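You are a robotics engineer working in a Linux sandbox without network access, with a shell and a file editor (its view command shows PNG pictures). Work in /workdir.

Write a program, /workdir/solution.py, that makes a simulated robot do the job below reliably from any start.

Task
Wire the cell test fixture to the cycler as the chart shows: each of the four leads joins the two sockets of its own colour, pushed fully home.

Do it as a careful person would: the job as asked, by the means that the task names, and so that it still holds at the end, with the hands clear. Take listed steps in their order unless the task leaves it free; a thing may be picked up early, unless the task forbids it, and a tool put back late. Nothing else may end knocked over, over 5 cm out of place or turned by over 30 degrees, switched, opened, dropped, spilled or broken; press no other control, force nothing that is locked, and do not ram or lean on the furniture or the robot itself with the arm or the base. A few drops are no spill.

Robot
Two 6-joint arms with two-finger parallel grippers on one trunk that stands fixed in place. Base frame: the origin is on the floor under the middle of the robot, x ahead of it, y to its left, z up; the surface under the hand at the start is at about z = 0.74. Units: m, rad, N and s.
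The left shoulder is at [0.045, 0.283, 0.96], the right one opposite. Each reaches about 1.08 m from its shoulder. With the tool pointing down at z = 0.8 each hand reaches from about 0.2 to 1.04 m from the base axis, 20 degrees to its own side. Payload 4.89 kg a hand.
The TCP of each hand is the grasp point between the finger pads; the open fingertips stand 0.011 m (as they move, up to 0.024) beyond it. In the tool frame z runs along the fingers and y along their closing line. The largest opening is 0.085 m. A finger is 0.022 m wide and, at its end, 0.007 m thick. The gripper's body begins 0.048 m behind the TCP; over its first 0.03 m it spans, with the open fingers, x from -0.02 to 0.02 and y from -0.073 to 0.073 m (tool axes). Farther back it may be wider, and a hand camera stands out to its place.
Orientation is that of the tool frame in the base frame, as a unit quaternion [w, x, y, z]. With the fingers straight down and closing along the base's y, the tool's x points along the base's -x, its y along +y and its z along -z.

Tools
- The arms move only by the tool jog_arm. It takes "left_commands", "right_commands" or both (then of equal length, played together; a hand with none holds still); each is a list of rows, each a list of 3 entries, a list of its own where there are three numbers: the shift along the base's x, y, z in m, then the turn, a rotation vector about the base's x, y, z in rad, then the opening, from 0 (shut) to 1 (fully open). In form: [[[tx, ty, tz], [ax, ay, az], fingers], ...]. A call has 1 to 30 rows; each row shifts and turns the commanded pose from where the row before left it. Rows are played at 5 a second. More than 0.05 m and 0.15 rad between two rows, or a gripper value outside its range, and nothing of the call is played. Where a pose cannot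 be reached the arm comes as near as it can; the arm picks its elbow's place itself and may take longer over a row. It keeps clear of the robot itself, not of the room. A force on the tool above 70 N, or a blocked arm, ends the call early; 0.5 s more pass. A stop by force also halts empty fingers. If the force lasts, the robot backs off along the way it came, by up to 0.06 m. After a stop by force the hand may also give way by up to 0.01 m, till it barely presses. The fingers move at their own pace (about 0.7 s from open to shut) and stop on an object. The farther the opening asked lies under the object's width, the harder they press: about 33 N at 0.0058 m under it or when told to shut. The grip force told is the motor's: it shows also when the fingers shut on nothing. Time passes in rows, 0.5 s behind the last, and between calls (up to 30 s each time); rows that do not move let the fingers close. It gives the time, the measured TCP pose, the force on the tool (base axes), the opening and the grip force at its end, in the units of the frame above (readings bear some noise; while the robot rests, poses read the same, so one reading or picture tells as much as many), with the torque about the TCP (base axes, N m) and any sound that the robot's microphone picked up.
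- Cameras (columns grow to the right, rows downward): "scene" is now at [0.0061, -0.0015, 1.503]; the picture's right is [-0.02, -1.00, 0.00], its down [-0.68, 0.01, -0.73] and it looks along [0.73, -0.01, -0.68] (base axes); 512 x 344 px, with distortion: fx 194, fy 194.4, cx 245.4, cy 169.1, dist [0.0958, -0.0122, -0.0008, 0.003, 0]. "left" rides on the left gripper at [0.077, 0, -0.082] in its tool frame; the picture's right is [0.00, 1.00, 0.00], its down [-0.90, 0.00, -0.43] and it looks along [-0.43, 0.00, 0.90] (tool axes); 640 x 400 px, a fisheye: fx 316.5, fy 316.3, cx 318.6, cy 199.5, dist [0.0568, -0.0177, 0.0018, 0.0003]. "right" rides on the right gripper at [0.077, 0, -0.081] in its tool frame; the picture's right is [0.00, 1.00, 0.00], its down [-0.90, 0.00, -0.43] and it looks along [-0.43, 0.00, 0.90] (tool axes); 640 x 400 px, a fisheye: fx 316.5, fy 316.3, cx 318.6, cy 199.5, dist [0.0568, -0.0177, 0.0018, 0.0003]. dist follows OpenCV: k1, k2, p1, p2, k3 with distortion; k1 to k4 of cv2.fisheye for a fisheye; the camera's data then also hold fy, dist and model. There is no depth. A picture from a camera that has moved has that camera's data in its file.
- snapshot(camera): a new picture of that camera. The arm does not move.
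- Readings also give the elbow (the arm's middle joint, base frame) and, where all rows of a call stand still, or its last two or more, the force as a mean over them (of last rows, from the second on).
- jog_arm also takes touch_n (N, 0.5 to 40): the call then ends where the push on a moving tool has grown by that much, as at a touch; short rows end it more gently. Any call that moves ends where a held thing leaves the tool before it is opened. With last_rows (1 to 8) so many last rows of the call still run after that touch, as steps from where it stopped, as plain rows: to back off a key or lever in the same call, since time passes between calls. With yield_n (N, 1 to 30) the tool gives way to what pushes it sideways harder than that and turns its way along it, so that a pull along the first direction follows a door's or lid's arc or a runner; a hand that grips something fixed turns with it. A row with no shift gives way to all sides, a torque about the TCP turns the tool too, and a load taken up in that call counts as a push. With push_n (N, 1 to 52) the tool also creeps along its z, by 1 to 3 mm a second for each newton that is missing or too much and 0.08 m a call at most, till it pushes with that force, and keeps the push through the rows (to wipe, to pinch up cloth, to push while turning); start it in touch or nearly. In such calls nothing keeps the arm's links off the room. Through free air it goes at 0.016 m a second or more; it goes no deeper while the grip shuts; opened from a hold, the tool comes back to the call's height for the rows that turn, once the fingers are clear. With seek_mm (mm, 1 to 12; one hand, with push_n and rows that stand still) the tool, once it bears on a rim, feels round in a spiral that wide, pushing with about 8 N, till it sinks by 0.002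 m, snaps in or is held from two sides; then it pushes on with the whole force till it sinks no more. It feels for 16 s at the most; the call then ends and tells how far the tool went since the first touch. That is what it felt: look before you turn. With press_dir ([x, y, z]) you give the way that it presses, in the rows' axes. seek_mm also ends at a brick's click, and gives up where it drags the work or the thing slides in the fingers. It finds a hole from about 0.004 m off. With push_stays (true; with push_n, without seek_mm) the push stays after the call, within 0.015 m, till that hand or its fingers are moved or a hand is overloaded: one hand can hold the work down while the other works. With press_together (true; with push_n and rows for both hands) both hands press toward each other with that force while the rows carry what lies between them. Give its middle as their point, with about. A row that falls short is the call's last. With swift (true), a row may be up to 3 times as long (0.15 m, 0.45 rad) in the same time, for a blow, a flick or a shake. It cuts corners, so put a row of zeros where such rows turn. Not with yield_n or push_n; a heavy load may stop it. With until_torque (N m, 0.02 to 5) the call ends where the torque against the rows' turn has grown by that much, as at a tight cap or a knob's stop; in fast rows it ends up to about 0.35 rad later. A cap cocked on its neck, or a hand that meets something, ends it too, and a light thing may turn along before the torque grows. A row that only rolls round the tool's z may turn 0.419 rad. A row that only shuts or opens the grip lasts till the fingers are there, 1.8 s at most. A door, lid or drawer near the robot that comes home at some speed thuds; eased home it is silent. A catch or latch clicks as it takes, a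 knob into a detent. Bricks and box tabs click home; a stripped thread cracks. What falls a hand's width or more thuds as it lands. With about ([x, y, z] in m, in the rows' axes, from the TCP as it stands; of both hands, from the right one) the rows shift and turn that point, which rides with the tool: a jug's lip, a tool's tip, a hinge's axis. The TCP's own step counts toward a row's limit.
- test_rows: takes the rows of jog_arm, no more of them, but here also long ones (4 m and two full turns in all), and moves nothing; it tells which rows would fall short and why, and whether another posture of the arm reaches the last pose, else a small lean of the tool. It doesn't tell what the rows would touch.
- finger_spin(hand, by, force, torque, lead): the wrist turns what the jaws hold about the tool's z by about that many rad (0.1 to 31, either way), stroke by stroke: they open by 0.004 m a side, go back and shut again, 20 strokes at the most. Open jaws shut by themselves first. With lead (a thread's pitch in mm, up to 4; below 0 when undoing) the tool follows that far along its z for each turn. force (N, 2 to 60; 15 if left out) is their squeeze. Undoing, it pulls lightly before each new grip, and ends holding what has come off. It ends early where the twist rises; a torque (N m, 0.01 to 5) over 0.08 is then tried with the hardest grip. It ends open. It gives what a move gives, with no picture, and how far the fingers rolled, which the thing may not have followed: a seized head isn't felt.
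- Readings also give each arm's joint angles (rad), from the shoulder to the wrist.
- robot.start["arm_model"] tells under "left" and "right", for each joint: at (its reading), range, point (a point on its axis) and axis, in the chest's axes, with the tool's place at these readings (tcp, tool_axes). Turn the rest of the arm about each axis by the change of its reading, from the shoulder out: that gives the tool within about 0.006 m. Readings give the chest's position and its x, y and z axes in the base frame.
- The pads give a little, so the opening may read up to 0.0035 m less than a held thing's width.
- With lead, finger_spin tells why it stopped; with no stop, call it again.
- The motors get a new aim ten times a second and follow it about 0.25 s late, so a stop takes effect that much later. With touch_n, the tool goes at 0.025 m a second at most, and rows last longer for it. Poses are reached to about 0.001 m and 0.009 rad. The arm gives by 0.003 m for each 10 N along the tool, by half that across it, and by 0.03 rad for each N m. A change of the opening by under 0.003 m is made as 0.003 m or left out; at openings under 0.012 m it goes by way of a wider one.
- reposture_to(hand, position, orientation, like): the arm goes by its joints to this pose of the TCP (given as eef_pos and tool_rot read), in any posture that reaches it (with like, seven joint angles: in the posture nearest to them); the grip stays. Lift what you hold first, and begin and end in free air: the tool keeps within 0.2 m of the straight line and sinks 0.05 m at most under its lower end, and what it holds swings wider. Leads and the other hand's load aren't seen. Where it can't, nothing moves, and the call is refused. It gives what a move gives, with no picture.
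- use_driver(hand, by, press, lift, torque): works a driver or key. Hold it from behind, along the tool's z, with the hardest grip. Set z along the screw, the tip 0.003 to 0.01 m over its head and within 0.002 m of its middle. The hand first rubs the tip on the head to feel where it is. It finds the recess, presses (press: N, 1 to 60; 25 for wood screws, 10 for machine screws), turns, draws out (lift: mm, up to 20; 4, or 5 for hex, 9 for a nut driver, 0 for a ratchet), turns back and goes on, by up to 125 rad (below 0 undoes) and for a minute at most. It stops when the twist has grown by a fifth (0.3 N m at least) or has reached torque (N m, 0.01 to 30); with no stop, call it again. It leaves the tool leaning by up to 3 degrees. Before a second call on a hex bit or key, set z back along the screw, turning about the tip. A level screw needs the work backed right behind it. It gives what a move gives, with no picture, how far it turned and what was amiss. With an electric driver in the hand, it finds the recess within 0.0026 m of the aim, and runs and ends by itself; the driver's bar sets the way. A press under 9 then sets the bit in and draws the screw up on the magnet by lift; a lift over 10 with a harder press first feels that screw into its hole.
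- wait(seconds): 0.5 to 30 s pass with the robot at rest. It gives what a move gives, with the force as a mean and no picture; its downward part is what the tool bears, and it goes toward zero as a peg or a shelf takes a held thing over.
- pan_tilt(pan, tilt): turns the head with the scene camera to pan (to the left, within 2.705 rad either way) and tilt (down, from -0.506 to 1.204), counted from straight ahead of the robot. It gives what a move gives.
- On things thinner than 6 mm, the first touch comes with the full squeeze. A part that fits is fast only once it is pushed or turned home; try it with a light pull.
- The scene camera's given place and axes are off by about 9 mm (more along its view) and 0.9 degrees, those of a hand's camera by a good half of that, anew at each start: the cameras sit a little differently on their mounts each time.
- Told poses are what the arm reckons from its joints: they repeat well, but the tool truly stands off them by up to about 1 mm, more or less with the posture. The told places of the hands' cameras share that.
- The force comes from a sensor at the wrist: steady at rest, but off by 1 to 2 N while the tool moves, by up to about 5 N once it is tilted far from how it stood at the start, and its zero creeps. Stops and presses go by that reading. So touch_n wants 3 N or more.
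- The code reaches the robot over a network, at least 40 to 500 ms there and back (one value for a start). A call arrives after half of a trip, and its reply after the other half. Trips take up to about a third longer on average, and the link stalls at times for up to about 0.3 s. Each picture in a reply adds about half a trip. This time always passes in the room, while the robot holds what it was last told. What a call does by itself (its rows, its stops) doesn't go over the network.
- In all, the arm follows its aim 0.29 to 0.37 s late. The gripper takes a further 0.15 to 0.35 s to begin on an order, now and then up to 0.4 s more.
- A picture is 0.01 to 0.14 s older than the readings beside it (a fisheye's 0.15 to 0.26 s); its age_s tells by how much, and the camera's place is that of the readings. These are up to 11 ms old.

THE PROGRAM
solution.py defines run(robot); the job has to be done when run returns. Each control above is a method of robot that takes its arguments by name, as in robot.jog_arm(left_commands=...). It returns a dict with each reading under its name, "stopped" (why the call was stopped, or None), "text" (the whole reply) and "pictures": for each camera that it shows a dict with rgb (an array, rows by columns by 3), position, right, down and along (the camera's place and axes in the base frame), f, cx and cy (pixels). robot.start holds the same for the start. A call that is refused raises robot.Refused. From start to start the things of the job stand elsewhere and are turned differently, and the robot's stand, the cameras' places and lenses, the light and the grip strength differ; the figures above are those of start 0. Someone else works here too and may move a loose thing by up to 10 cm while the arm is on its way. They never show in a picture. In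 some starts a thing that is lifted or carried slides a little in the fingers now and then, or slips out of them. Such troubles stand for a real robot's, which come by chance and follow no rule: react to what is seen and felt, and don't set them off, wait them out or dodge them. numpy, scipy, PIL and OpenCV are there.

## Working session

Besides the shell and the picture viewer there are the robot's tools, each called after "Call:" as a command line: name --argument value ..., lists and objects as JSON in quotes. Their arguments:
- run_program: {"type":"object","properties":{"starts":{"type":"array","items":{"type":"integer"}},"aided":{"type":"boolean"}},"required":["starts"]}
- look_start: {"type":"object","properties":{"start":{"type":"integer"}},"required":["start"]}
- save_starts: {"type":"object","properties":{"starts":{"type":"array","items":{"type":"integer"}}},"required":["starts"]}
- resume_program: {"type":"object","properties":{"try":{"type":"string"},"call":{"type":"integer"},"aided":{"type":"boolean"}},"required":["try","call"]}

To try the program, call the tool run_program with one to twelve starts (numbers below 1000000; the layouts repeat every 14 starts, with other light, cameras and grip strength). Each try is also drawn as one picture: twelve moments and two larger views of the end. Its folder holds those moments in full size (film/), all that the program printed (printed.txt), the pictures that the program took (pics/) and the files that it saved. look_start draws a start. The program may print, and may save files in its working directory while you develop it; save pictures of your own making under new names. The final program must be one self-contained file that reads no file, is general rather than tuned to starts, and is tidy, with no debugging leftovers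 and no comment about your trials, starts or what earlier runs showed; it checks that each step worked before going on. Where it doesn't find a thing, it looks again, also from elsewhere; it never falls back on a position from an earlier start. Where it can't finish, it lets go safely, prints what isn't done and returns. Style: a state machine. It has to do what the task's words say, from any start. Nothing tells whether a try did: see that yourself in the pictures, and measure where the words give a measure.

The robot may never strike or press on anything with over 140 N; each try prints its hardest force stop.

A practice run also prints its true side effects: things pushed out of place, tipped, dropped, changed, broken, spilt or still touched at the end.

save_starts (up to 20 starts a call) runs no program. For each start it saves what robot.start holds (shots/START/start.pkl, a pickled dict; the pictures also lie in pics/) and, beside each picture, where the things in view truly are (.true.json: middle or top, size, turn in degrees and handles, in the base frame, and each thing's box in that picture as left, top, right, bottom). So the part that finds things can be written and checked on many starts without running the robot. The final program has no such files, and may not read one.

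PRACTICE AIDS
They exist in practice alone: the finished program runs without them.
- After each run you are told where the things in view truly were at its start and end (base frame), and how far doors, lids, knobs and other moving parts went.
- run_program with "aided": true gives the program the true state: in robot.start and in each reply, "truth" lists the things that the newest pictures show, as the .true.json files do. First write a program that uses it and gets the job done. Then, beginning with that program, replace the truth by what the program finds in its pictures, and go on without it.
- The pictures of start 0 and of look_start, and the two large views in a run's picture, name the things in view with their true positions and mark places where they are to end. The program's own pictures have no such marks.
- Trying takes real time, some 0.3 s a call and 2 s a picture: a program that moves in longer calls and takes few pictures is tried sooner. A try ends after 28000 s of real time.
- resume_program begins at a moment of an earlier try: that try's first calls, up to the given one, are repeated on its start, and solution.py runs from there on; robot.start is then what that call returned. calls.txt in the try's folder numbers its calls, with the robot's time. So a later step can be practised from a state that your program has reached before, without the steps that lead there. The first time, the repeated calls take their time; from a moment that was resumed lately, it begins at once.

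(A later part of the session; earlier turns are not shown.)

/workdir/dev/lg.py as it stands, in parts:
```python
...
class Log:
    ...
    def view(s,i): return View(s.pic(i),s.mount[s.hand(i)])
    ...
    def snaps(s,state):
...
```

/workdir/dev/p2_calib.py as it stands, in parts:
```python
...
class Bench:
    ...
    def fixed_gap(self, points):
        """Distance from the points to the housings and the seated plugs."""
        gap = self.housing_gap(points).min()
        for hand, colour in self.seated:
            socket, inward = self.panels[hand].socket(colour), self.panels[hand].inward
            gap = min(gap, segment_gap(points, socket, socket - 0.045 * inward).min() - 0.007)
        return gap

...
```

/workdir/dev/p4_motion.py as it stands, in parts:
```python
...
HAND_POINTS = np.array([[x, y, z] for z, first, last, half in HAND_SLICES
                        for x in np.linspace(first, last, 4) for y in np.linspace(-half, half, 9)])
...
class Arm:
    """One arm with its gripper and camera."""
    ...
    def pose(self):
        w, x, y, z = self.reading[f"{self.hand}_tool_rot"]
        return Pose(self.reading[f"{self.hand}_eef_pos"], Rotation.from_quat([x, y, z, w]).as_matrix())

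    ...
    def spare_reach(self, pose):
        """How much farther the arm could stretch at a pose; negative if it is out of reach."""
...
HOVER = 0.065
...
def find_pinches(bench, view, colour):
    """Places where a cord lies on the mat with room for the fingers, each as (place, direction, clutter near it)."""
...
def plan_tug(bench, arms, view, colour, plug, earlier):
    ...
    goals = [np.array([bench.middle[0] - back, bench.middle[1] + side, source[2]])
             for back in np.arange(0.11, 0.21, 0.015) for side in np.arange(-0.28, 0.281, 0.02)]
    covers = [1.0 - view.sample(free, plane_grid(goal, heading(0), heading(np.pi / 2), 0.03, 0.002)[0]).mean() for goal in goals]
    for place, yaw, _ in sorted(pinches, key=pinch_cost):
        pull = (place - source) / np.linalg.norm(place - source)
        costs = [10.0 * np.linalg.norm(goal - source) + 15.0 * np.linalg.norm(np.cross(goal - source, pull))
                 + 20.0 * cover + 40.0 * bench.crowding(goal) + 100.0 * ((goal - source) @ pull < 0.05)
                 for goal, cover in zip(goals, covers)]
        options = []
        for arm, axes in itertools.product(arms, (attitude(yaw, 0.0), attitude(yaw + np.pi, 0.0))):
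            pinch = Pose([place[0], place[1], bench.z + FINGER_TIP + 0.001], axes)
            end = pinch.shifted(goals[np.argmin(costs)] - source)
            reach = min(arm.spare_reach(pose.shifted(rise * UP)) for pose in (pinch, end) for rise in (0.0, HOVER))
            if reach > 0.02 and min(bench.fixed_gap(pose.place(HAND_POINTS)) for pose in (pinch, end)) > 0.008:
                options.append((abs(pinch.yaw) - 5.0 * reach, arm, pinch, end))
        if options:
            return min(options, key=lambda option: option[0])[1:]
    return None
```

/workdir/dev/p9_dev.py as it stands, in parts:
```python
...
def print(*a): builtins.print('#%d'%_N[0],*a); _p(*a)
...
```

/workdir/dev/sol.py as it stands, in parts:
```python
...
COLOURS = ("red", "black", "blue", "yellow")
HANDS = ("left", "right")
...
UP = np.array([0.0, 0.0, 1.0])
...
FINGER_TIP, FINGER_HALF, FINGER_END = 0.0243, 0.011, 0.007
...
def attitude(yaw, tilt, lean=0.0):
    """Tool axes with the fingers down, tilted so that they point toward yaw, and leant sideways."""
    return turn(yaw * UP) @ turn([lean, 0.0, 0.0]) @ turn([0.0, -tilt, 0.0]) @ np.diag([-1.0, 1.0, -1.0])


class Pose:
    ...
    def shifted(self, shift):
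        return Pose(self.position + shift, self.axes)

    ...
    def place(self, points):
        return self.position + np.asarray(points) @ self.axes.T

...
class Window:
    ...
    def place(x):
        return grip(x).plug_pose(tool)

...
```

```bash
cd /workdir && cat dev/p3_held.py dev/p9_dev.py dev/build.sh; cat dev/t19.py dev/top.py dev/top2.py
```

```text
# ---------------------------------------------------------------- the plug in the fingers

FINGER_TIP, FINGER_HALF, FINGER_END = 0.0243, 0.011, 0.007
GRIP_ALONG, GRIP_TILT = -0.0075, np.radians(11)


def attitude(yaw, tilt, lean=0.0):
    """Tool axes with the fingers down, tilted so that they point toward yaw, and leant sideways."""
    return turn(yaw * UP) @ turn([lean, 0.0, 0.0]) @ turn([0.0, -tilt, 0.0]) @ np.diag([-1.0, 1.0, -1.0])


class Pose:
    def __init__(self, position, axes):
        self.position, self.axes = np.array(position, float), axes

    def shifted(self, shift):
        return Pose(self.position + shift, self.axes)

    def at_height(self, z):
        return Pose([self.position[0], self.position[1], z], self.axes)

    def place(self, points):
        return self.position + np.asarray(points) @ self.axes.T

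    def turn_to(self, other):
        return Rotation.from_matrix(other.axes @ self.axes.T).as_rotvec()

    @property
    def yaw(self):
        return np.arctan2(-self.axes[1, 0], -self.axes[0, 0])


class Grip:
    """How a plug sits in the hand: its middle in tool axes, and the tool's tilt when the plug is level."""

    def __init__(self, middle, tilt):
        self.middle, self.tilt = np.array(middle, float), tilt

    def plug_pose(self, tool):
        return Pose(tool.place(self.middle), tool.axes @ attitude(0.0, self.tilt).T)

    def tip(self, tool):
        return self.plug_pose(tool).place([PIN_TIP, 0.0, 0.0])

    def tool_pose(self, tip, yaw):
        """The tool's pose that holds the plug level, pointing toward yaw, with its tip at a place."""
        axes = attitude(yaw, self.tilt)
        return Pose(tip - PIN_TIP * heading(yaw) - axes @ self.middle, axes)

    def is_firm(self):
        """Whether the plug sits well enough in the fingers to be pushed home."""
        along, _, depth = self.middle - USUAL_GRIP.middle
        return abs(along) < 0.008 and -0.007 < depth < 0.0075 and abs(self.tilt - GRIP_TILT) < np.radians(22)


USUAL_GRIP = Grip([GRIP_ALONG, 0.0, 0.022], GRIP_TILT)


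def hull(pixels):
    return pixels[cv2.convexHull(pixels.astype(np.float32), returnPoints=False)[:, 0]]


def hull_edges(corners):
    """Start points, spans and outward normals of a convex outline."""
    spans = np.roll(corners, -1, axis=0) - corners
    normals = np.c_[spans[:, 1], -spans[:, 0]] / (np.linalg.norm(spans, axis=1)[:, None] + 1e-9)
    return corners, spans, normals * np.sign(((corners - corners.mean(0)) * normals).sum(1))[:, None]


def outside(pixels, corners):
    """Signed distance of pixels from a convex outline."""
    starts, _, normals = hull_edges(corners)
    return ((pixels[:, None] - starts) * normals).sum(-1).max(1)


def lookalikes(view, colour, panel, tool, gap):
    """The outlines of what could be mistaken for a plug before its socket: the socket's disc, and for black the fingers."""
    outlines = [hull(view.project(panel.circle(panel.socket(colour), DISC_RADIUS)))]
    for side in (-1, 1) if colour == "black" else ():
        corners = itertools.product((-FINGER_HALF, FINGER_HALF), (side * gap / 2, side * (gap / 2 + 0.03)), (FINGER_TIP, -0.03))
        outlines.append(hull(view.project(tool.place(list(corners)))))
    return outlines


def plug_edges(view, colour, plug, hidden):
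    """Points of the picture on the edge of a plug, searched across the outline that its pose predicts."""
    body, relief, rear, front, cord, pin = [hull(view.project(plug.place(part))) for part in (BODY, RELIEF, RIBBED_END, FRONT_END, CORD, PIN)]
    pixels, normals = [], []
    for own, other in ((rear, relief), (front, relief), (relief, body)):
        for start, span, normal in zip(*hull_edges(own)):
            count = max(1, int(np.linalg.norm(span)))
            points = start + (np.arange(count)[:, None] + 0.5) / count * span
            probes = points + 2.5 * normal
            free = (outside(points, other) > 0.3) & (outside(points, body) > -0.4) \
                & np.all([outside(probes, part) > 0.8 for part in [other, cord, pin] + hidden], axis=0)
            pixels += list(points[free])
            normals += [normal] * int(free.sum())
    if not pixels:
        return np.zeros((0, 2))
    pixels, normals = np.array(pixels), np.array(normals)
    offsets = np.arange(-3.0, 3.01, 0.25)
    lines = (pixels[:, None] + offsets[:, None] * normals[:, None]).astype(np.float32)
    profiles = cv2.remap(view.rgb, lines, None, cv2.INTER_LINEAR)
    own_colour = cv2.remap(view.maps[colour], lines, None, cv2.INTER_LINEAR)
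    inner, outer = profiles[:, :3].mean(1), profiles[:, -3:].mean(1)
    contrast = inner - outer
    share = ((profiles - outer[:, None]) * contrast[:, None]).sum(-1) / ((contrast ** 2).sum(-1)[:, None] + 1e-6)
    found = offsets[0] - 0.125 + 0.25 * np.clip(share, 0.0, 1.0).sum(1)
    good = (np.linalg.norm(contrast, axis=1) > 25) & (own_colour[:, :3].mean(1) > 0.5)
    return (pixels + found[:, None] * normals)[good]


def outline_misfit(view, plug, edges):
    parts = [hull(view.project(plug.place(part))) for part in (BODY, RIBBED_END, RELIEF)]
    return np.min([outside(edges, part) for part in parts], axis=0)


class Window:
    """The part of a picture round a plug, for comparing guessed outlines with what is seen.

    Thick patches of the plug's colour speak for an outline, mat or panel within it strongly against, cords hardly at all.
    """

    def __init__(self, view, colour, plug, hidden):
        self.view = view
        self.corner = np.maximum(np.round(view.project(plug.position)) - [40, 110], 0).astype(int)
        column, row = self.corner
        self.seen, mat, grey = [view.maps[name][row:row + 220, column:column + 81] for name in (colour, "mat", "grey")]
        cord = 2 * int(0.0026 * view.focal[0] / np.linalg.norm(plug.position - view.position)) + 1
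        solid = cv2.morphologyEx(self.seen, cv2.MORPH_OPEN, cv2.getStructuringElement(cv2.MORPH_ELLIPSE, (cord, cord)))
        self.visible = np.ones_like(solid)
        for part in hidden:
            self.visible[cv2.dilate(outline(solid.shape, part - self.corner), np.ones((3, 3), np.uint8)) > 0] = 0
        self.weights = self.visible * (solid - (1 - self.seen) * (0.5 + 4.0 * np.maximum(mat, 0.5 * grey)))

    def mask(self, plug):
        parts = [self.view.project(plug.place(part)) - self.corner for part in (BODY, RELIEF)]
        return outline(self.weights.shape, parts[0]) | outline(self.weights.shape, parts[1])

    def score(self, plug):
        mask = self.mask(plug)
        rim = cv2.dilate(mask, np.ones((7, 7), np.uint8)) - mask
        return float((self.weights * mask).sum() - (np.maximum(self.weights, 0) * rim).sum())

    def is_filled(self, plug):
        mask = self.visible * self.mask(plug)
        return (self.seen * mask).sum() > 0.7 * max(mask.sum(), 1.0)


def fit_outline(view, colour, place, start, spread, hidden):
    """Tunes the parameters of a plug's pose to the edges seen, within their spread round zero; None if too few are seen."""
    x = np.array(start, float)
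    for _ in range(3):
        edges = plug_edges(view, colour, place(x), hidden)
        if len(edges) < 15:
            return None

        def misfit(x):
            errors = outline_misfit(view, place(x), edges)
            return np.r_[errors / (1 + 4 * errors ** 2) ** 0.25 * np.sqrt(15 / len(edges)), x / spread]

        x = least_squares(misfit, x, x_scale=spread).x
    return x


def fit_grip(view, colour, tool, guess, hidden):
    """Measures how the plug sits in the fingers; None if no plug of that colour is seen there."""
    window = Window(view, colour, guess.plug_pose(tool), hidden)
    sight = guess.middle - tool.axes.T @ (view.position - tool.position)
    sight = np.array([sight[0], 0.0, sight[2]]) / np.hypot(sight[0], sight[2])
    directions = np.array([[sight[2], 0.0, -sight[0]], [0.0, 1.0, 0.0], sight])

    def grip(x):
        return Grip(guess.middle + x[:3] @ directions, guess.tilt + x[3])

    def place(x):
        return grip(x).plug_pose(tool)

    sideways = max(np.arange(-0.0012, 0.0013, 0.0004), key=lambda y: window.score(place(np.array([0.0, y, 0.0, 0.0]))))
    trials = [np.array([shift, sideways, farther, pitch]) for shift in np.arange(-0.018, 0.0121, 0.00075)
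              for farther in {0.0, -0.006, 0.006, round(-shift, 3), round(shift, 3)} for pitch in np.radians(np.arange(-30, 31, 3))]
    start = max(trials, key=lambda x: window.score(place(x)) - 300 * abs(x[3]) - 12000 * min(abs(x[2]), abs(x[2] + x[0]) + 0.001))
    x = fit_outline(view, colour, place, start, np.array([0.01, 0.002, 0.006, 0.2]), hidden)
    if x is not None and abs(x[2]) < 0.004 and abs(x[3]) < 0.1:
        # Distance and pitch are hard to tell apart from behind, so small changes in them are not trusted.
        x = fit_outline(view, colour, place, x, np.array([0.01, 0.002, 0.0006, 0.035]), hidden)
    return grip(x) if x is not None and window.is_filled(place(x)) else None


def find_hole(view, panel, colour):
    """The middle of a socket's hole on its panel: a dark spot in a bright ring on the disc. None if not seen."""
    step, reach, size = 0.0002, 0.004, 0.006
    points, _, _ = plane_grid(panel.socket(colour), panel.across, UP, reach + size, step)
    patch = view.sample(view.rgb, points)
    _, a, b = plane_grid(np.zeros(3), panel.across, UP, size, step)
    radius = np.hypot(a, b)
    zones = [(radius > low) & (radius < high) for low, high in ((-1.0, 0.0017), (0.0024, 0.0034), (0.0043, size))]
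    spot, ring, disc = [cv2.filter2D(patch, -1, (zone / zone.sum()).astype(np.float32)) for zone in zones]
    dull = {"red": 1, "yellow": 2, "blue": 0, "black": 1}[colour]
    score = ring[..., dull] - disc[..., dull] + ring.mean(-1) - spot.mean(-1)
    inner = slice(round(size / step), -round(size / step))
    _, best, _, (column, row) = cv2.minMaxLoc(score[inner, inner])
    return points[inner, inner][row, column] if best > 25 else None


def standing_out(view, panel, colour, hidden):
    """How far a plug in its socket stands out from home; None if no plug is seen there."""
    def place(x):
        middle = panel.socket(colour) - (BODY_FRONT + x[0]) * panel.inward + x[1] * panel.across
        return Pose(middle, turn(panel.yaw * UP))

    window = Window(view, colour, place([0.0, 0.0]), hidden)
    start = max(itertools.product(np.arange(-0.003, 0.018, 0.0005), np.arange(-0.002, 0.0021, 0.0005)),
                key=lambda x: window.score(place(x)))
    if not window.is_filled(place(start)):
        return None
    x = fit_outline(view, colour, place, start, np.array([0.05, 0.005]), hidden)
    return start[0] if x is None else x[0]


# ---- dev layer
import pickle, time, traceback, builtins
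_T=open('trace.txt','w')
def _p(*a): builtins.print(*a,file=_T,flush=True)
_N=[0]
def print(*a): builtins.print('#%d'%_N[0],*a); _p(*a)
class _Rec:
    def __init__(s,r): s._r=r; s.start=r.start; s.Refused=r.Refused; s.log=[('start',{},dict(r.start))]
    def __getattr__(s,n):
        f=getattr(s._r,n)
        def g(**k):
            r=f(**k); q=dict(r)
            q['pictures']={c:{**p,'rgb':cv2.imencode('.png',p['rgb'])[1].tobytes()} for c,p in r['pictures'].items()}
            s.log.append((n,k,q)); _N[0]=len(s.log)-1
            if n=='jog_arm':
                h='left' if 'left_commands' in k else 'right'
                o={a:(round(b,1) if not isinstance(b,list) else '') for a,b in k.items() if 'commands' not in a}
                extra=[l[:150] for l in r['text'].split('\n') if l.split(':')[0] not in r and not l.startswith('stopped')]
                if o or r['stopped'] or extra: _p('    #%d %.0fs'%(len(s.log)-1,r['clock']),h[0],' '.join('%s=%s'%(a[:5],b) for a,b in o.items() if b!=''),r[h+'_eef_pos'],r[h+'_force'],*([r[h+'_torque'],'tilt %.1f'%np.degrees(np.arcsin(Rotation.from_quat(np.roll(r[h+'_tool_rot'],-1)).as_matrix()[0,2]))] if 'push_n' in k else []),r[h+'_finger_gap'],(r['stopped'] or '').replace('the force on the tool changed by as much as was asked','touch').split(';')[0][11:90],*extra)
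            return r
        return g
def run(robot):
    rec=_Rec(robot); job=Job(rec); state=job.survey; np.set_printoptions(suppress=True,precision=1); count=collections.Counter()
    try:
        while state:
            n=state.__name__; state=state(); info=''; count[n]+=1
            if n=='survey' and job.bench: info=[(p.middle*1000,round(np.degrees(p.yaw),2)) for p in job.bench.panels.values()]
            if n in('choose','approach') and job.grasp and state.__name__ in('approach','take'):
                g=job.grasp; info=('%s %s->%s '+'CLEAR '*job.clearing+'at %s yaw %.0f sc %.2f | along %.0f twist %.0f tilt %.0f lean %.0f cost %.1f clut %d land %.0f retreat %.0f')%(g.plug.colour,job.arm.hand,job.target,g.plug.middle[:2]*1000,np.degrees(g.plug.yaw),g.plug.score,g.along*1000,*np.degrees([g.twist,g.tilt,g.lean]),g.cost,g.cluttered,1000*(g.landing.position-g.pose.position)@heading(g.plug.yaw),1000*g.retreat)
            if n in('take','aim') and job.grip: info='grip %s tilt %.1f gap %.1f'%(job.grip.middle*1000,np.degrees(job.grip.tilt),job.arm.gap*1000)
            if n=='aim' and getattr(job,'hole',None) is not None: info+=' hole %s'%((job.hole-job.panel.socket(job.colour))*1000)
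            if n in('enter','push'): info='depth %.1f'%(1000*job.depth_in()) if job.unloaded else ''
            if n=='check': info='%s %s out %s'%(job.colour,job.target,round(1000*job.standing.get((job.target,job.colour),np.nan),1))
            _p('  [%s #%d]'%(n,len(rec.log)-1),info)
    except Exception: print(traceback.format_exc())
    finally:
        pickle.dump(rec.log,open('log.pkl','wb'))
        builtins.print({k:count[k] for k in ('take','relay','aim','withdraw','reseat','tug')},'seeks',sum('seek_mm' in k for _,k,_ in rec.log))
#!/bin/bash
cd /workdir; cat dev/p[1-5]_*.py > dev/sol.py
if [ "$1" = final ]; then cp dev/sol.py solution.py; else cat dev/sol.py dev/p9_dev.py > solution.py; fi
python3 -c "import ast;ast.parse(open('solution.py').read())"
"t19.py RUN:idx:colour:seated(l/r/-) ... : tug plans"
from lg import *
import time
step=0.0015; xs=np.arange(0.93,0.5,-step); ys=np.arange(0.45,-0.4,-step)
P=np.stack([*np.meshgrid(xs,ys,indexing='ij'),np.full((len(xs),len(ys)),0.742)],-1); ims=[]
px=lambda p:(int((0.45-p[1])/step),int((0.93-p[0])/step))
for a in sys.argv[1:]:
    name,i,col,se=a.split(':'); L=Log(name); i=min([j for j,*_ in L.snaps('choose')],key=lambda j:abs(j-int(i))); v=L.view(i); b=L.bench
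    b.seated={(h,c) for h in HANDS for c in COLOURS if c!=col or h[0] in se}
    arms=[Arm(types.SimpleNamespace(start=L.log[0][2]),h) for h in HANDS]
    im=np.clip(v.sample(v.rgb,P),0,255).astype(np.uint8); t=time.time()
    pl=[q[0] for q in find_pinches(b,v,col)]; F=b.find_plugs(v,col,b.middle-[.1,0,0],.48); E=[]
    for q in pl: cv2.circle(im,px(q),2,(255,255,255),-1)
    for q in b.find_lumps(v,col,b.middle-[.1,0,0],.48,.0052): cv2.circle(im,px(q),9,(0,255,255),1)
    for k in range(2):
        r=plan_tug(b,arms,v,col,F[0] if F else None,E); E+=[r[1].place([0,0,FINGER_TIP])] if r else []
        if r: cv2.arrowedLine(im,px(r[1].position),px(r[2].position),(255,0,255),2 if k==0 else 1); print(a,k,r[0].hand,r[1].position*1000,np.degrees(r[1].yaw),r[2].position*1000)
    print('%.1fs'%(time.time()-t),len(pl)); ims.append(im)
sheet(ims,3)
"top.py RUN [cols] [idx...] : top-down views of the choose snapshots (x up, y left)"
from lg import *
L=Log(sys.argv[1]); cols=int(sys.argv[2]) if len(sys.argv)>2 else 3
idx=[int(a) for a in sys.argv[3:]] or [i for i,*_ in L.snaps('choose')][:12]
step=0.0018 if cols>=3 else 0.0012
xs=np.arange(0.93,0.45,-step); ys=np.arange(0.52,-0.48,-step)
P=np.stack([*np.meshgrid(xs,ys,indexing='ij'),np.full((len(xs),len(ys)),0.745)],-1)
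ims=[]
for i in idx:
    v=L.view(i); im=np.clip(v.sample(v.rgb,P),0,255).astype(np.uint8)
    cv2.putText(im,'#%d %s %.0fs'%(i,L.hand(i),L.reading(i)['clock']),(2,12),0,0.45,(255,255,255),1)
    for x in (0.5,0.6,0.7,0.8): r=int((0.93-x)/step); cv2.line(im,(0,r),(6,r),(255,255,255)); cv2.putText(im,str(x),(8,r+4),0,0.35,(255,255,255),1)
    ims.append(im)
sheet(ims,cols)
"top2.py RUN:idx,idx RUN:... : top-down views; negative idx count choose snapshots from the end, 'cN' = Nth choose"
from lg import *
step=0.0018; xs=np.arange(0.93,0.5,-step); ys=np.arange(0.52,-0.48,-step)
P=np.stack([*np.meshgrid(xs,ys,indexing='ij'),np.full((len(xs),len(ys)),0.745)],-1); ims=[]
for a in sys.argv[1:]:
    name,idx=a.split(':'); L=Log(name); ch=[i for i,*_ in L.snaps('choose')]
    for t in idx.split(','):
        i=ch[int(t[1:])] if t[0]=='c' else int(t)
        v=L.view(i); im=np.clip(v.sample(v.rgb,P),0,255).astype(np.uint8)
        cv2.putText(im,'%s #%d %.0fs'%(name[-3:],i,L.reading(i)['clock']),(2,12),0,0.45,(255,0,255),1); ims.append(im)
sheet(ims,3)
```

```bash
cd /workdir && python3 - <<'EOF'
p='dev/p4_motion.py'; s=open(p).read()
old=s[s.index("        options = []\n        for arm, axes in itertools.product(arms"):]
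new='''        pinch_poses = [Pose([place[0], place[1], bench.z + FINGER_TIP + 0.001], attitude(yaw + half, 0.0)) for half in (0.0, np.pi)]
        for index in np.argsort(costs)[:20]:
            options = []
            for arm, pinch in itertools.product(arms, pinch_poses):
                end = pinch.shifted(goals[index] - source)
                reach = min(arm.spare_reach(pose.shifted(rise * UP)) for pose in (pinch, end) for rise in (0.0, HOVER))
                if reach > 0.02 and min(bench.fixed_gap(pose.place(HAND_POINTS)) for pose in (pinch, end)) > 0.008:
                    options.append((abs(pinch.yaw) - 5.0 * reach, arm, pinch, end))
            if options:
                return min(options, key=lambda option: option[0])[1:]
    return None
'''
s=s.replace(old,new); open(p,'w').write(s)
EOF
dev/build.sh && cd dev && python3 t19.py 016_start289:163:black:- 2>&1 | tail -5
```

```text
6.2s 25
```

View /workdir/view/a.png

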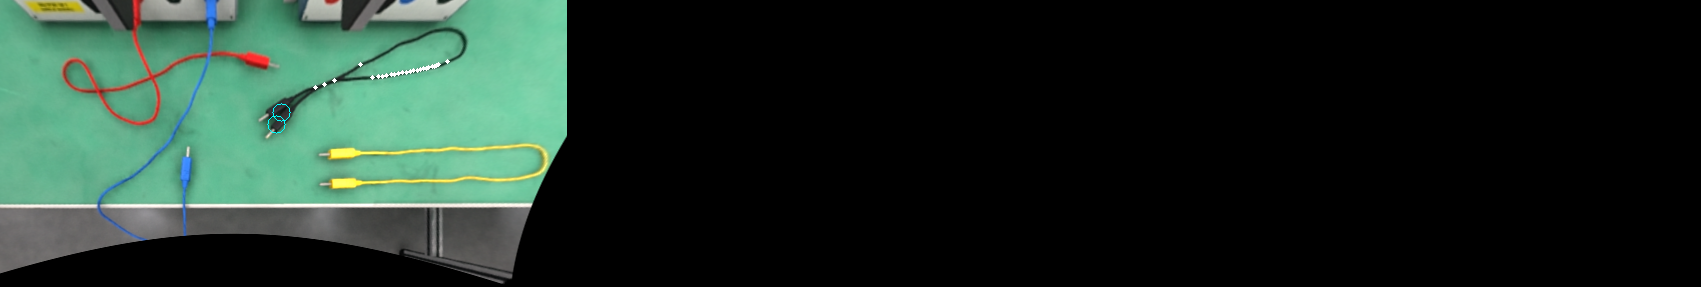

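```bash
cd /workdir/dev && cat lg.py | head -40; cat > t20.py <<'EOF'
from lg import *
L=Log('016_start289'); i=163; i=min([j for j,*_ in L.snaps('choose')],key=lambda j:abs(j-int(i))); v=L.view(i); b=L.bench; col='black'
b.seated={(h,c) for h in HANDS for c in COLOURS if c!=col}
arms=[Arm(types.SimpleNamespace(start=L.log[0][2]),h) for h in HANDS]
print(b.middle)
for place,yaw,near in find_pinches(b,v,col)[::4]:
    p=Pose([place[0], place[1], b.z + FINGER_TIP + 0.001], attitude(yaw, 0.0))
    print(place,np.degrees(yaw),near,[round(a.spare_reach(p.shifted(HOVER*UP)),3) for a in arms],b.fixed_gap(p.place(HAND_POINTS)))
EOF
python3 t20.py
```

```text
import pickle,re,sys,types
sys.path.insert(0,'/workdir/dev')
from sol import *
np.set_printoptions(suppress=True,precision=1,linewidth=170)
class Log:
    def __init__(s,name):
        s.name=name; s.log=pickle.load(open(f'/workdir/runs/{name}/log.pkl','rb')); import os; s.text=open(f'/workdir/runs/{name}/trace.txt' if os.path.exists(f'/workdir/runs/{name}/trace.txt') else f'/workdir/runs/{name}/printed.txt').read()
        s.mount={}; s.panels={}; s.shift={h:s.tool(0,h)[0].place(CAMERA_AT)-s.log[0][2]['pictures'][h]['position'] for h in HANDS}
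        for h in HANDS:
            idx=[i for i,(n,k,r) in enumerate(s.log) if n=='snapshot' and k['camera']==h][:6]
            vs=[View(s.pic(i)) for i in idx]
            p=max([p for _,p in find_panels(vs[0])],key=lambda p:SIDE[h]*p.middle[1])
            s.mount[h],s.panels[h]=calibrate(vs[1:],p)
        s.bench=Bench(s.panels)
    def hand(s,i): return s.log[i][1]['camera']
    def pic(s,i):
        p=dict(s.log[i][2]['pictures'][s.hand(i)]); p['rgb']=cv2.imdecode(np.frombuffer(p['rgb'],np.uint8),1); p['position']=p['position']+s.shift[s.hand(i)]; return p
    def view(s,i): return View(s.pic(i),s.mount[s.hand(i)])
    def reading(s,i):
        while 'clock' not in s.log[i][2]: i-=1
        return s.log[i][2]
    def tool(s,i,h=None):
        h=h or s.hand(i); r=s.reading(i); w,x,y,z=r[h+'_tool_rot']
        return Pose(r[h+'_eef_pos'],Rotation.from_quat([x,y,z,w]).as_matrix()),r[h+'_finger_gap']
    def snaps(s,state):
        "(snapshot index, colour, target, grip at take) for snapshots made in a state"
        out=[];prev=0;col=tg=grip=None
        for m in re.finditer(r'\[(\w+) #(\d+)\] ?(.*)',s.text):
            n,i,info=m.group(1),int(m.group(2)),m.group(3)
            if n=='choose' and info: col=info.split()[0]; tg=info.split()[1].split('>')[1]
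            if n=='check': col,tg=info.split()[:2]
            if n=='take' and info.startswith('grip'):
                g=re.match(r'grip \[(.*?)\] tilt ([-\d.]+)',info); grip=Grip(np.array(g.group(1).split(),float)/1000,np.radians(float(g.group(2))))
            if n==state: out+=[(j,col,tg,grip) for j in range(prev+1,i+1) if s.log[j][0]=='snapshot']
            prev=i
        return out
def zoom(view,box,sc,polys=(),pts=(),label='',gamma=0.8):
    x0,y0,x1,y1=box; im=cv2.resize(np.clip(255*(view.rgb[y0:y1,x0:x1]/255)**gamma,0,255).astype(np.uint8),None,fx=sc,fy=sc,interpolation=cv2.INTER_CUBIC)
    T=lambda p:np.round(((np.array(p)-[x0,y0]+.5)*sc-.5)*16).astype(np.int32)
    for p,c in polys: cv2.polylines(im,[T(p)],True,c,1,cv2.LINE_AA,4)
[0.9 0.  0.8]
[ 0.8 -0.2  0.7] 119.99999999999999 5.9604645e-08 [np.float64(-0.09), np.float64(0.116)] -0.012976352036949367
[ 0.8 -0.2  0.7] 108.0 0.0 [np.float64(-0.069), np.float64(0.118)] -0.007018325097180796
[ 0.8 -0.2  0.7] 108.0 0.0 [np.float64(-0.055), np.float64(0.117)] -0.0030067821189097106
[ 0.8 -0.2  0.7] 96.00000000000001 5.9604645e-08 [np.float64(-0.038), np.float64(0.114)] 0.0012412117484536323
[ 0.8 -0.1  0.7] 96.00000000000001 5.9604645e-08 [np.float64(-0.022), np.float64(0.11)] -0.00459192295471188
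[ 0.8 -0.1  0.7] 96.00000000000001 5.9604645e-08 [np.float64(-0.002), np.float64(0.103)] 0.00026111361172225823
[ 0.8 -0.   0.7] 108.0 4.8160553e-05 [np.float64(0.057), np.float64(0.08)] -0.0004105436505477825
```

```bash
cd /workdir && sed -i 's/for pose in (pinch, end)) > 0.008:/for pose in (pinch, end)) > 0.004:/' dev/p4_motion.py && dev/build.sh && cp dev/sol.py dev/sol_v017.py
```

```text
(no output)
```

Call:
run_program --starts '[561,568,569,573,563,567]' --aided false

```text
start 561: the program ran to its end; ended at 743 s after 315 calls; force stops 0; side effects: none; picture: runs/017_start561/film.png
truly, at the start (base frame, m): blue test lead middle [0.733, 0.239, 0.742]; blue banana plug middle [0.623, 0.098, 0.746], turned 149.0 degrees; blue banana plug middle [0.66, 0.076, 0.746], turned 149.0 degrees; red test lead middle [0.693, 0.345, 0.744]; red banana plug middle [0.763, 0.181, 0.747], turned -149.0 degrees; red banana plug middle [0.802, 0.203, 0.747], turned -151.0 degrees; yellow test lead middle [0.589, -0.209, 0.741]; yellow banana plug middle [0.607, -0.031, 0.746], turned -13.0 degrees; yellow banana plug middle [0.65, -0.04, 0.746], turned -13.0 degrees; black test lead middle [0.779, -0.24, 0.743]; black banana plug middle [0.711, -0.089, 0.746], turned 37.0 degrees; black banana plug middle [0.746, -0.063, 0.746], turned 37.0 degrees
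truly, at the end (base frame, m): blue test lead middle [0.731, 0.013, 0.759]; blue banana plug middle [0.832, -0.13, 0.786], turned -90.0 degrees; blue banana plug middle [0.832, 0.13, 0.786], turned -90.0 degrees; red test lead middle [0.671, 0.107, 0.756]; red banana plug middle [0.832, -0.03, 0.786], turned -90.0 degrees; red banana plug middle [0.832, 0.23, 0.786], turned -90.0 degrees; yellow test lead middle [0.687, 0.097, 0.757]; yellow banana plug middle [0.832, 0.28, 0.786], turned -90.0 degrees; yellow banana plug middle [0.832, -0.08, 0.786], turned -90.0 degrees; black test lead middle [0.691, 0.007, 0.756]; black banana plug middle [0.832, 0.18, 0.786], turned -90.0 degrees; black banana plug middle [0.832, -0.18, 0.786], turned -90.0 degrees
#124 red plug: it does not lie free, so it is drawn out by its cord
#257 red plug: it is not seen in the fingers
#271 red plug: the carry ended early
#315 All four leads are plugged in and pushed home.
{'take': 11, 'relay': 2, 'aim': 9, 'withdraw': 0, 'reseat': 8, 'tug': 1} seeks 0

start 568: the program ran to its end; ended at 706 s after 297 calls; force stops 0; side effects: none; picture: runs/017_start568/film.png
truly, at the start (base frame, m): blue test lead middle [0.562, 0.328, 0.712]; blue banana plug middle [0.611, 0.168, 0.746], turned -159.0 degrees; blue banana plug middle [0.652, 0.184, 0.746], turned -157.0 degrees; red test lead middle [0.779, 0.309, 0.743]; red banana plug middle [0.74, 0.146, 0.746], turned 157.0 degrees; red banana plug middle [0.78, 0.129, 0.746], turned 157.0 degrees; yellow test lead middle [0.629, -0.164, 0.742]; yellow banana plug middle [0.606, 0.014, 0.746], turned 0.0 degrees; yellow banana plug middle [0.65, 0.014, 0.746], turned 0.0 degrees; black test lead middle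 [0.797, -0.264, 0.743]; black banana plug middle [0.76, -0.09, 0.746], turned 5.0 degrees; black banana plug middle [0.804, -0.086, 0.746], turned 5.0 degrees
truly, at the end (base frame, m): blue test lead middle [0.678, 0.07, 0.754]; blue banana plug middle [0.832, -0.08, 0.786], turned -90.0 degrees; blue banana plug middle [0.832, 0.18, 0.786], turned -90.0 degrees; red test lead middle [0.693, 0.157, 0.756]; red banana plug middle [0.832, 0.28, 0.786], turned -90.0 degrees; red banana plug middle [0.832, 0.02, 0.786], turned -90.0 degrees; yellow test lead middle [0.686, 0.136, 0.757]; yellow banana plug middle [0.832, 0.33, 0.786], turned -90.0 degrees; yellow banana plug middle [0.832, -0.03, 0.786], turned -90.0 degrees; black test lead middle [0.711, 0.051, 0.762]; black banana plug middle [0.832, -0.13, 0.786], turned -90.0 degrees; black banana plug middle [0.832, 0.23, 0.786], turned -90.0 degrees
#297 All four leads are plugged in and pushed home.
{'take': 10, 'relay': 2, 'aim': 10, 'withdraw': 0, 'reseat': 8, 'tug': 0} seeks 1

start 569: the program ran to its end; ended at 610 s after 266 calls; force stops 0; side effects: none; picture: runs/017_start569/film.png
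truly, at the start (base frame, m): blue test lead middle [0.61, 0.328, 0.71]; blue banana plug middle [0.684, 0.178, 0.746], turned -147.0 degrees; blue banana plug middle [0.721, 0.203, 0.746], turned -144.0 degrees; red test lead middle [0.85, 0.224, 0.743]; red banana plug middle [0.836, 0.062, 0.746], turned 158.0 degrees; red banana plug middle [0.877, 0.046, 0.746], turned 158.0 degrees; yellow test lead middle [0.684, -0.232, 0.742]; yellow banana plug middle [0.655, -0.055, 0.746], turned 2.0 degrees; yellow banana plug middle [0.699, -0.054, 0.746], turned 2.0 degrees; black test lead middle [0.833, -0.211, 0.743]; black banana plug middle [0.801, -0.048, 0.746], turned 22.0 degrees; black banana plug middle [0.841, -0.031, 0.746], turned 22.0 degrees
truly, at the end (base frame, m): blue test lead middle [0.721, 0.001, 0.755]; blue banana plug middle [0.882, -0.13, 0.786], turned -90.0 degrees; blue banana plug middle [0.882, 0.13, 0.786], turned -90.0 degrees; red test lead middle [0.733, 0.296, 0.749]; red banana plug middle [0.775, 0.138, 0.746], turned -178.0 degrees; red banana plug middle [0.882, 0.23, 0.786], turned -91.0 degrees; yellow test lead middle [0.749, 0.114, 0.761]; yellow banana plug middle [0.882, 0.28, 0.786], turned -90.0 degrees; yellow banana plug middle [0.882, -0.08, 0.786], turned -90.0 degrees; black test lead middle [0.719, -0.1, 0.75]; black banana plug middle [0.882, -0.18, 0.786], turned -90.0 degrees; black banana plug middle [0.806, 0.087, 0.746], turned -12.0 degrees
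#41 red plug: the pin missed the hole
#43 red plug: it has slid too far in the fingers
#250 black plug: the carry ended early
#256 red plug: it does not lie free, so it is drawn out by its cord
#266 Traceback (most recent call last):
  File "solution.py", line 1393, in run
    g=job.grasp; info=('%s %s->%s '+'CLEAR '*job.clearing+'at %s yaw %.0f sc %.2f | along %.0f twist %.0f tilt %.0f lean %.0f cost %.1f clut %d land %.0f retreat %.0f')%(g.plug.colour,job.arm.hand,job.target,g.plug.middle[:2]*1000,np.degrees(g.plug.yaw),g.plug.score,g.along*1000,*np.degrees([g.twist,g.tilt,g.lean]),g.cost,g.cluttered,1000*(g.landing.position-g.pose.position)@heading(g.plug.yaw),1000*g.retreat)
                                    ~~~~~~~~^~~~~~~~~~~~~
TypeError: can't multiply sequence by non-int of type 'numpy.bool'

{'take': 9, 'relay': 2, 'aim': 8, 'withdraw': 1, 'reseat': 7, 'tug': 1} seeks 2

start 573: the program ran to its end; ended at 684 s after 288 calls; force stops 0; side effects: none; picture: runs/017_start573/film.png
truly, at the start (base frame, m): blue test lead middle [0.588, 0.284, 0.741]; blue banana plug middle [0.608, 0.107, 0.746], turned -167.0 degrees; blue banana plug middle [0.65, 0.117, 0.746], turned -167.0 degrees; red test lead middle [0.758, 0.192, 0.743]; red banana plug middle [0.674, 0.034, 0.746], turned 159.0 degrees; red banana plug middle [0.715, 0.019, 0.746], turned 159.0 degrees; yellow test lead middle [0.648, -0.332, 0.742]; yellow banana plug middle [0.603, -0.159, 0.746], turned 8.0 degrees; yellow banana plug middle [0.646, -0.153, 0.746], turned 5.0 degrees; black test lead middle [0.677, -0.308, 0.744]; black banana plug middle [0.757, -0.149, 0.746], turned -33.0 degrees; black banana plug middle [0.794, -0.173, 0.746], turned -33.0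 degrees
truly, at the end (base frame, m): blue test lead middle [0.673, -0.031, 0.756]; blue banana plug middle [0.832, -0.18, 0.786], turned -90.0 degrees; blue banana plug middle [0.832, 0.08, 0.786], turned -90.0 degrees; red test lead middle [0.688, 0.052, 0.758]; red banana plug middle [0.832, 0.18, 0.786], turned -90.0 degrees; red banana plug middle [0.832, -0.08, 0.786], turned -90.0 degrees; yellow test lead middle [0.691, 0.044, 0.757]; yellow banana plug middle [0.832, 0.23, 0.786], turned -90.0 degrees; yellow banana plug middle [0.832, -0.13, 0.786], turned -90.0 degrees; black test lead middle [0.686, -0.051, 0.759]; black banana plug middle [0.832, 0.13, 0.786], turned -90.0 degrees; black banana plug middle [0.832, -0.23, 0.786], turned -90.0 degrees
#288 All four leads are plugged in and pushed home.
{'take': 10, 'relay': 2, 'aim': 8, 'withdraw': 0, 'reseat': 8, 'tug': 0} seeks 0

start 563: the program ran to its end; ended at 429 s after 209 calls; force stops 0; side effects: none; picture: runs/017_start563/film.png
truly, at the start (base frame, m): blue test lead middle [0.602, 0.258, 0.702]; blue banana plug middle [0.675, 0.114, 0.746], turned -146.0 degrees; blue banana plug middle [0.714, 0.139, 0.746], turned -148.0 degrees; red test lead middle [0.677, 0.232, 0.744]; red banana plug middle [0.736, 0.063, 0.746], turned -148.0 degrees; red banana plug middle [0.776, 0.083, 0.746], turned -154.0 degrees; yellow test lead middle [0.699, -0.271, 0.742]; yellow banana plug middle [0.649, -0.098, 0.746], turned 6.0 degrees; yellow banana plug middle [0.693, -0.095, 0.746], turned 7.0 degrees; black test lead middle [0.682, -0.286, 0.744]; black banana plug middle [0.752, -0.123, 0.747], turned -31.0 degrees; black banana plug middle [0.792, -0.146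, 0.746], turned -25.0 degrees
truly, at the end (base frame, m): blue test lead middle [0.67, 0.102, 0.745]; blue banana plug middle [0.882, 0.13, 0.786], turned -90.0 degrees; blue banana plug middle [0.769, 0.139, 0.746], turned -106.0 degrees; red test lead middle [0.721, 0.112, 0.757]; red banana plug middle [0.882, -0.03, 0.786], turned -90.0 degrees; red banana plug middle [0.882, 0.23, 0.786], turned -90.0 degrees; yellow test lead middle [0.738, 0.093, 0.757]; yellow banana plug middle [0.882, 0.28, 0.786], turned -90.0 degrees; yellow banana plug middle [0.882, -0.08, 0.786], turned -90.0 degrees; black test lead middle [0.709, -0.226, 0.75]; black banana plug middle [0.795, -0.068, 0.746], turned -33.0 degrees; black banana plug middle [0.882, -0.18, 0.786], turned -90.0 degrees
#180 blue plug: the fingers met something above the bench
#209 Traceback (most recent call last):
  File "solution.py", line 1393, in run
    g=job.grasp; info=('%s %s->%s '+'CLEAR '*job.clearing+'at %s yaw %.0f sc %.2f | along %.0f twist %.0f tilt %.0f lean %.0f cost %.1f clut %d land %.0f retreat %.0f')%(g.plug.colour,job.arm.hand,job.target,g.plug.middle[:2]*1000,np.degrees(g.plug.yaw),g.plug.score,g.along*1000,*np.degrees([g.twist,g.tilt,g.lean]),g.cost,g.cluttered,1000*(g.landing.position-g.pose.position)@heading(g.plug.yaw),1000*g.retreat)
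                                    ~~~~~~~~^~~~~~~~~~~~~
TypeError: can't multiply sequence by non-int of type 'numpy.bool'

{'take': 7, 'relay': 0, 'aim': 6, 'withdraw': 0, 'reseat': 7, 'tug': 0} seeks 0

start 567: the program ran to its end; ended at 482 s after 214 calls; force stops 0; side effects: none; picture: runs/017_start567/film.png
truly, at the start (base frame, m): blue test lead middle [0.675, 0.255, 0.742]; blue banana plug middle [0.631, 0.081, 0.746], turned 172.0 degrees; blue banana plug middle [0.675, 0.077, 0.746], turned 175.0 degrees; red test lead middle [0.737, 0.225, 0.743]; red banana plug middle [0.732, 0.047, 0.746], turned -175.0 degrees; red banana plug middle [0.776, 0.05, 0.746], turned -175.0 degrees; yellow test lead middle [0.693, -0.407, 0.742]; yellow banana plug middle [0.618, -0.245, 0.746], turned 17.0 degrees; yellow banana plug middle [0.66, -0.232, 0.746], turned 17.0 degrees; black test lead middle [0.751, -0.343, 0.743]; black banana plug middle [0.702, -0.172, 0.746], turned 9.0 degrees; black banana plug middle [0.745, -0.165, 0.746], turned 9.0 degrees
truly, at the end (base frame, m): blue test lead middle [0.671, -0.1, 0.755]; blue banana plug middle [0.832, -0.23, 0.786], turned -90.0 degrees; blue banana plug middle [0.832, 0.03, 0.786], turned -90.0 degrees; red test lead middle [0.697, 0.219, 0.749]; red banana plug middle [0.733, 0.046, 0.746], turned -167.0 degrees; red banana plug middle [0.832, 0.13, 0.786], turned -90.0 degrees; yellow test lead middle [0.688, 0.005, 0.759]; yellow banana plug middle [0.832, 0.18, 0.786], turned -90.0 degrees; yellow banana plug middle [0.832, -0.18, 0.786], turned -91.0 degrees; black test lead middle [0.643, -0.265, 0.75]; black banana plug middle [0.734, -0.093, 0.746],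 turned -26.0 degrees; black banana plug middle [0.832, -0.28, 0.786], turned -90.0 degrees
#208 black plug: the carry ended early
#214 Traceback (most recent call last):
  File "solution.py", line 1393, in run
    g=job.grasp; info=('%s %s->%s '+'CLEAR '*job.clearing+'at %s yaw %.0f sc %.2f | along %.0f twist %.0f tilt %.0f lean %.0f cost %.1f clut %d land %.0f retreat %.0f')%(g.plug.colour,job.arm.hand,job.target,g.plug.middle[:2]*1000,np.degrees(g.plug.yaw),g.plug.score,g.along*1000,*np.degrees([g.twist,g.tilt,g.lean]),g.cost,g.cluttered,1000*(g.landing.position-g.pose.position)@heading(g.plug.yaw),1000*g.retreat)
                                    ~~~~~~~~^~~~~~~~~~~~~
TypeError: can't multiply sequence by non-int of type 'numpy.bool'

{'take': 7, 'relay': 0, 'aim': 6, 'withdraw': 0, 'reseat': 6, 'tug': 0} seeks 0
```

```bash
cd /workdir && sed -i "s/'CLEAR '\*job.clearing/'CLEAR '*int(job.clearing)/" dev/p9_dev.py; cat dev/tr.sh; dev/tr.sh 017_start567 195 214; echo; dev/tr.sh 017_start569 236 266; echo; dev/tr.sh 017_start561 248 285
```

```text
#!/bin/bash
# tr.sh RUN FROM TO : trace lines between call numbers
f=/workdir/runs/$1/trace.txt; [ -f $f ] || f=/workdir/runs/$1/printed.txt
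python3 - $f $2 $3 <<'PY'
import sys,re
a,b=int(sys.argv[2]),int(sys.argv[3]); n=0
for l in open(sys.argv[1]):
    m=re.search(r'#(\d+)',l)
    if m: n=int(m.group(1))
    if a<=n<=b: print(l.rstrip().replace("'press_dir': '', 'about': ''",'').replace(' hand)',')').replace('    #','#')[:165])
PY
  [push #196] depth 21.9
  [check #197] blue right out -0.8
  [choose #201] black left->left at [ 703.5 -172.3] yaw 98 sc 0.77 | along -8 twist 0 tilt 6 lean 0 cost 3.3 clut 1 land 0 retreat 0
  [approach #203] black left->left at [ 701.5 -172.3] yaw 98 sc 0.94 | along -8 twist 0 tilt 6 lean 0 cost 3.3 clut 1 land 60 retreat 0
#205 456s l touch=4 [0.6947, -0.1226, 0.7644] [-0.1, 0.5, 1.4] 0.0276 row 9 (left): touch
#206 460s l touch=6 [0.7035, -0.1818, 0.7706] [-0.5, 0.9, 0.1] 0.0276
  [take #207] grip [-7.1  0.  24.3] tilt 6.0 gap 12.7
#208 469s l touch=9 [0.729, -0.1022, 0.8348] [3.5, -2.4, -1.5] 0.0131 row 8 (left): touch
black plug: the carry ended early
  [carry #208]
#209 470s l touch=9 [0.7289, -0.1023, 0.8348] [3.7, -2.3, -1.8] 0.0127
#210 475s l touch=4 [0.7285, -0.102, 0.7706] [0.7, -0.1, 1.8] 0.0127 row 19 (left): touch
  [set_down #211]
Traceback (most recent call last):
  File "solution.py", line 1393, in run
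    g=job.grasp; info=('%s %s->%s '+'CLEAR '*job.clearing+'at %s yaw %.0f sc %.2f | along %.0f twist %.0f tilt %.0f lean %.0f cost %.1f clut %d land %.0f retreat %.0
                                    ~~~~~~~~^~~~~~~~~~~~~
TypeError: can't multiply sequence by non-int of type 'numpy.bool'


  [push #236] depth 21.7
  [check #237] blue right out -1.0
  [choose #241] black left->left at [756.9 -25. ] yaw 122 sc 0.76 | along -8 twist 0 tilt 11 lean 0 cost 3.0 clut 1 land -10 retreat 0
  [approach #243] black left->left at [756.9 -26. ] yaw 122 sc 0.92 | along -8 twist 0 tilt 11 lean 0 cost 3.0 clut 1 land -10 retreat 0
#245 561s l touch=4 [0.7685, -0.0439, 0.7661] [-0.8, 0.0, 0.1] 0.0276 row 9 (left): touch
#246 562s l touch=6 [0.7632, -0.036, 0.77] [-0.4, -0.6, -1.3] 0.0276
  [take #247] grip [-6.7 -0.  25.6] tilt 11.0 gap 13.2
#248 569s l touch=9 [0.7741, -0.0013, 0.8348] [-0.3, 0.7, -0.9] 0.0132 row 6 (left): touch
#249 573s l touch=9 [0.7975, 0.0729, 0.8345] [0.4, -2.9, -1.1] 0.0132 row 9 (left): touch
#250 575s l touch=9 [0.7995, 0.077, 0.8355] [2.8, -6.8, -3.3] 0.0132 row 3 (left): touch
black plug: the carry ended early
  [carry #250]
#251 576s l touch=9 [0.7994, 0.0773, 0.8356] [2.5, -7.3, -2.5] 0.0132
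#252 580s l touch=4 [0.7997, 0.0783, 0.7883] [0.8, -1.1, -0.8] 0.0132 row 15 (left): touch
  [set_down #253]
  [choose #256]
red plug: it does not lie free, so it is drawn out by its cord
#259 596s l touch=4 [0.7416, 0.2581, 0.7643] [0.8, 0.8, 1.2] 0.028 row 9 (left): touch
#262 602s l touch=6 [0.7234, 0.2939, 0.7912] [3.8, -0.6, -0.1] 0.0028 row 9 (left): touch
  [tug #263]
Traceback (most recent call last):
  File "solution.py", line 1393, in run
    g=job.grasp; info=('%s %s->%s '+'CLEAR '*job.clearing+'at %s yaw %.0f sc %.2f | along %.0f twist %.0f tilt %.0f lean %.0f cost %.1f clut %d land %.0f retreat %.0
                                    ~~~~~~~~^~~~~~~~~~~~~
TypeError: can't multiply sequence by non-int of type 'numpy.bool'


  [choose #248] red right->right at [761.9 151.1] yaw -8 sc 0.96 | along -8 twist 0 tilt 11 lean 0 cost 3.0 clut 1 land -20 retreat 35
  [approach #250] red right->right at [763.9 149.1] yaw -7 sc 1.02 | along -8 twist 0 tilt 11 lean 0 cost 3.0 clut 1 land -20 retreat 35
#252 596s r touch=4 [0.7331, 0.1531, 0.7685] [1.4, 1.2, 2.0] 0.0279 row 9 (right): touch
#253 599s r touch=6 [0.7518, 0.1502, 0.7697] [-0.9, 0.1, 0.7] 0.0276
#255 603s r touch=9 [0.7191, 0.1545, 0.7733] [6.7, 1.8, 3.5] 0.0133
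  [take #255] grip [-6.6  0.  26.1] tilt 11.0 gap 13.3
#256 615s r touch=9 [0.777, -0.03, 0.8084] [-0.4, 1.7, 1.3] 0.0133
  [carry #256]
red plug: it is not seen in the fingers
  [aim #257] grip [-6.6  0.  26.1] tilt 11.0 gap 13.3 hole [0. 0. 0.]
#258 626s r touch=9 [0.7585, 0.0955, 0.782] [0.9, 0.3, 1.2] 0.0133
  [relay #258]
#259 628s r touch=4 [0.7583, 0.0955, 0.7697] [0.2, 0.7, 2.1] 0.0133 row 6 (right): touch
  [set_down #260]
  [choose #263] red right->right at [799.4  73.6] yaw 0 sc 0.96 | along -8 twist 0 tilt 11 lean 0 cost 3.0 clut 1 land -40 retreat 35
  [approach #265] red right->right at [798.9  72.1] yaw 0 sc 1.08 | along -8 twist 0 tilt 11 lean 0 cost 0.0 clut 0 land 0 retreat 35
#267 643s r touch=4 [0.7871, 0.072, 0.7652] [0.8, 0.8, 1.7] 0.0279 row 9 (right): touch
#270 649s r touch=9 [0.7526, 0.0721, 0.7678] [1.3, 0.8, 0.9] 0.0133
  [take #270] grip [-7.3  0.  22.5] tilt 11.0 gap 13.3
#271 652s r touch=9 [0.7523, 0.0719, 0.8237] [0.4, 0.6, 0.5] 0.0 row 2 (right): the held thing left the tool
red plug: the carry ended early
  [carry #271]
  [set_down #272]
  [choose #275] red right->right at [771.4  68.6] yaw -2 sc 0.96 | along -8 twist 0 tilt 11 lean 0 cost 3.0 clut 1 land 20 retreat 35
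  [approach #277] red right->right at [771.4  67.6] yaw -2 sc 1.10 | along -8 twist 0 tilt 11 lean 0 cost 3.0 clut 1 land 10 retreat 35
#279 667s r touch=4 [0.7701, 0.0684, 0.7649] [0.4, 1.2, 2.3] 0.0285 row 9 (right): touch
#280 669s r touch=6 [0.76, 0.0683, 0.7692] [1.0, 0.9, 0.9] 0.0285
#282 673s r touch=9 [0.7255, 0.0689, 0.7716] [0.7, 0.5, 0.6] 0.0127
  [take #282] grip [-6.8  0.  25.4] tilt 11.0 gap 12.7
#283 682s r touch=9 [0.7777, -0.0307, 0.8091] [0.4, 0.4, 1.1] 0.0127
  [carry #283]
  [aim #284] grip [-5.7 -0.4 26.1] tilt 10.7 gap 12.7 hole [ 0.   0.  -0.2]
#285 685s r touch=9 [0.7997, -0.0303, 0.81] [-0.1, 0.7, 1.0] 0.0127
```

```bash
cd /workdir/dev && python3 top2.py 017_start567:c0,c3,c4,c5,c6,c7 017_start569:c0,c6,c7,c8,c9,c10 2>&1 | tail -3
```

```text
    i=ch[int(t[1:])] if t[0]=='c' else int(t)
      ~~^^^^^^^^^^^^
IndexError: list index out of range
```

View /workdir/view/a.png

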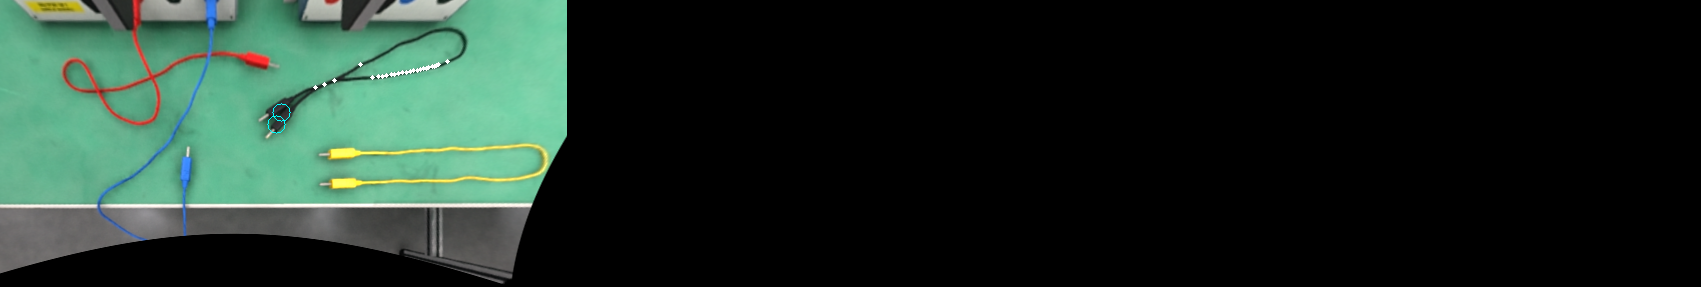

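```bash
cd /workdir/dev && python3 top2.py 017_start567:c0,c3,c4,c5,c6,214 017_start569:c0,c5,c6,c7,c8,266 2>&1 | tail -3
```

```text
(no output)
```

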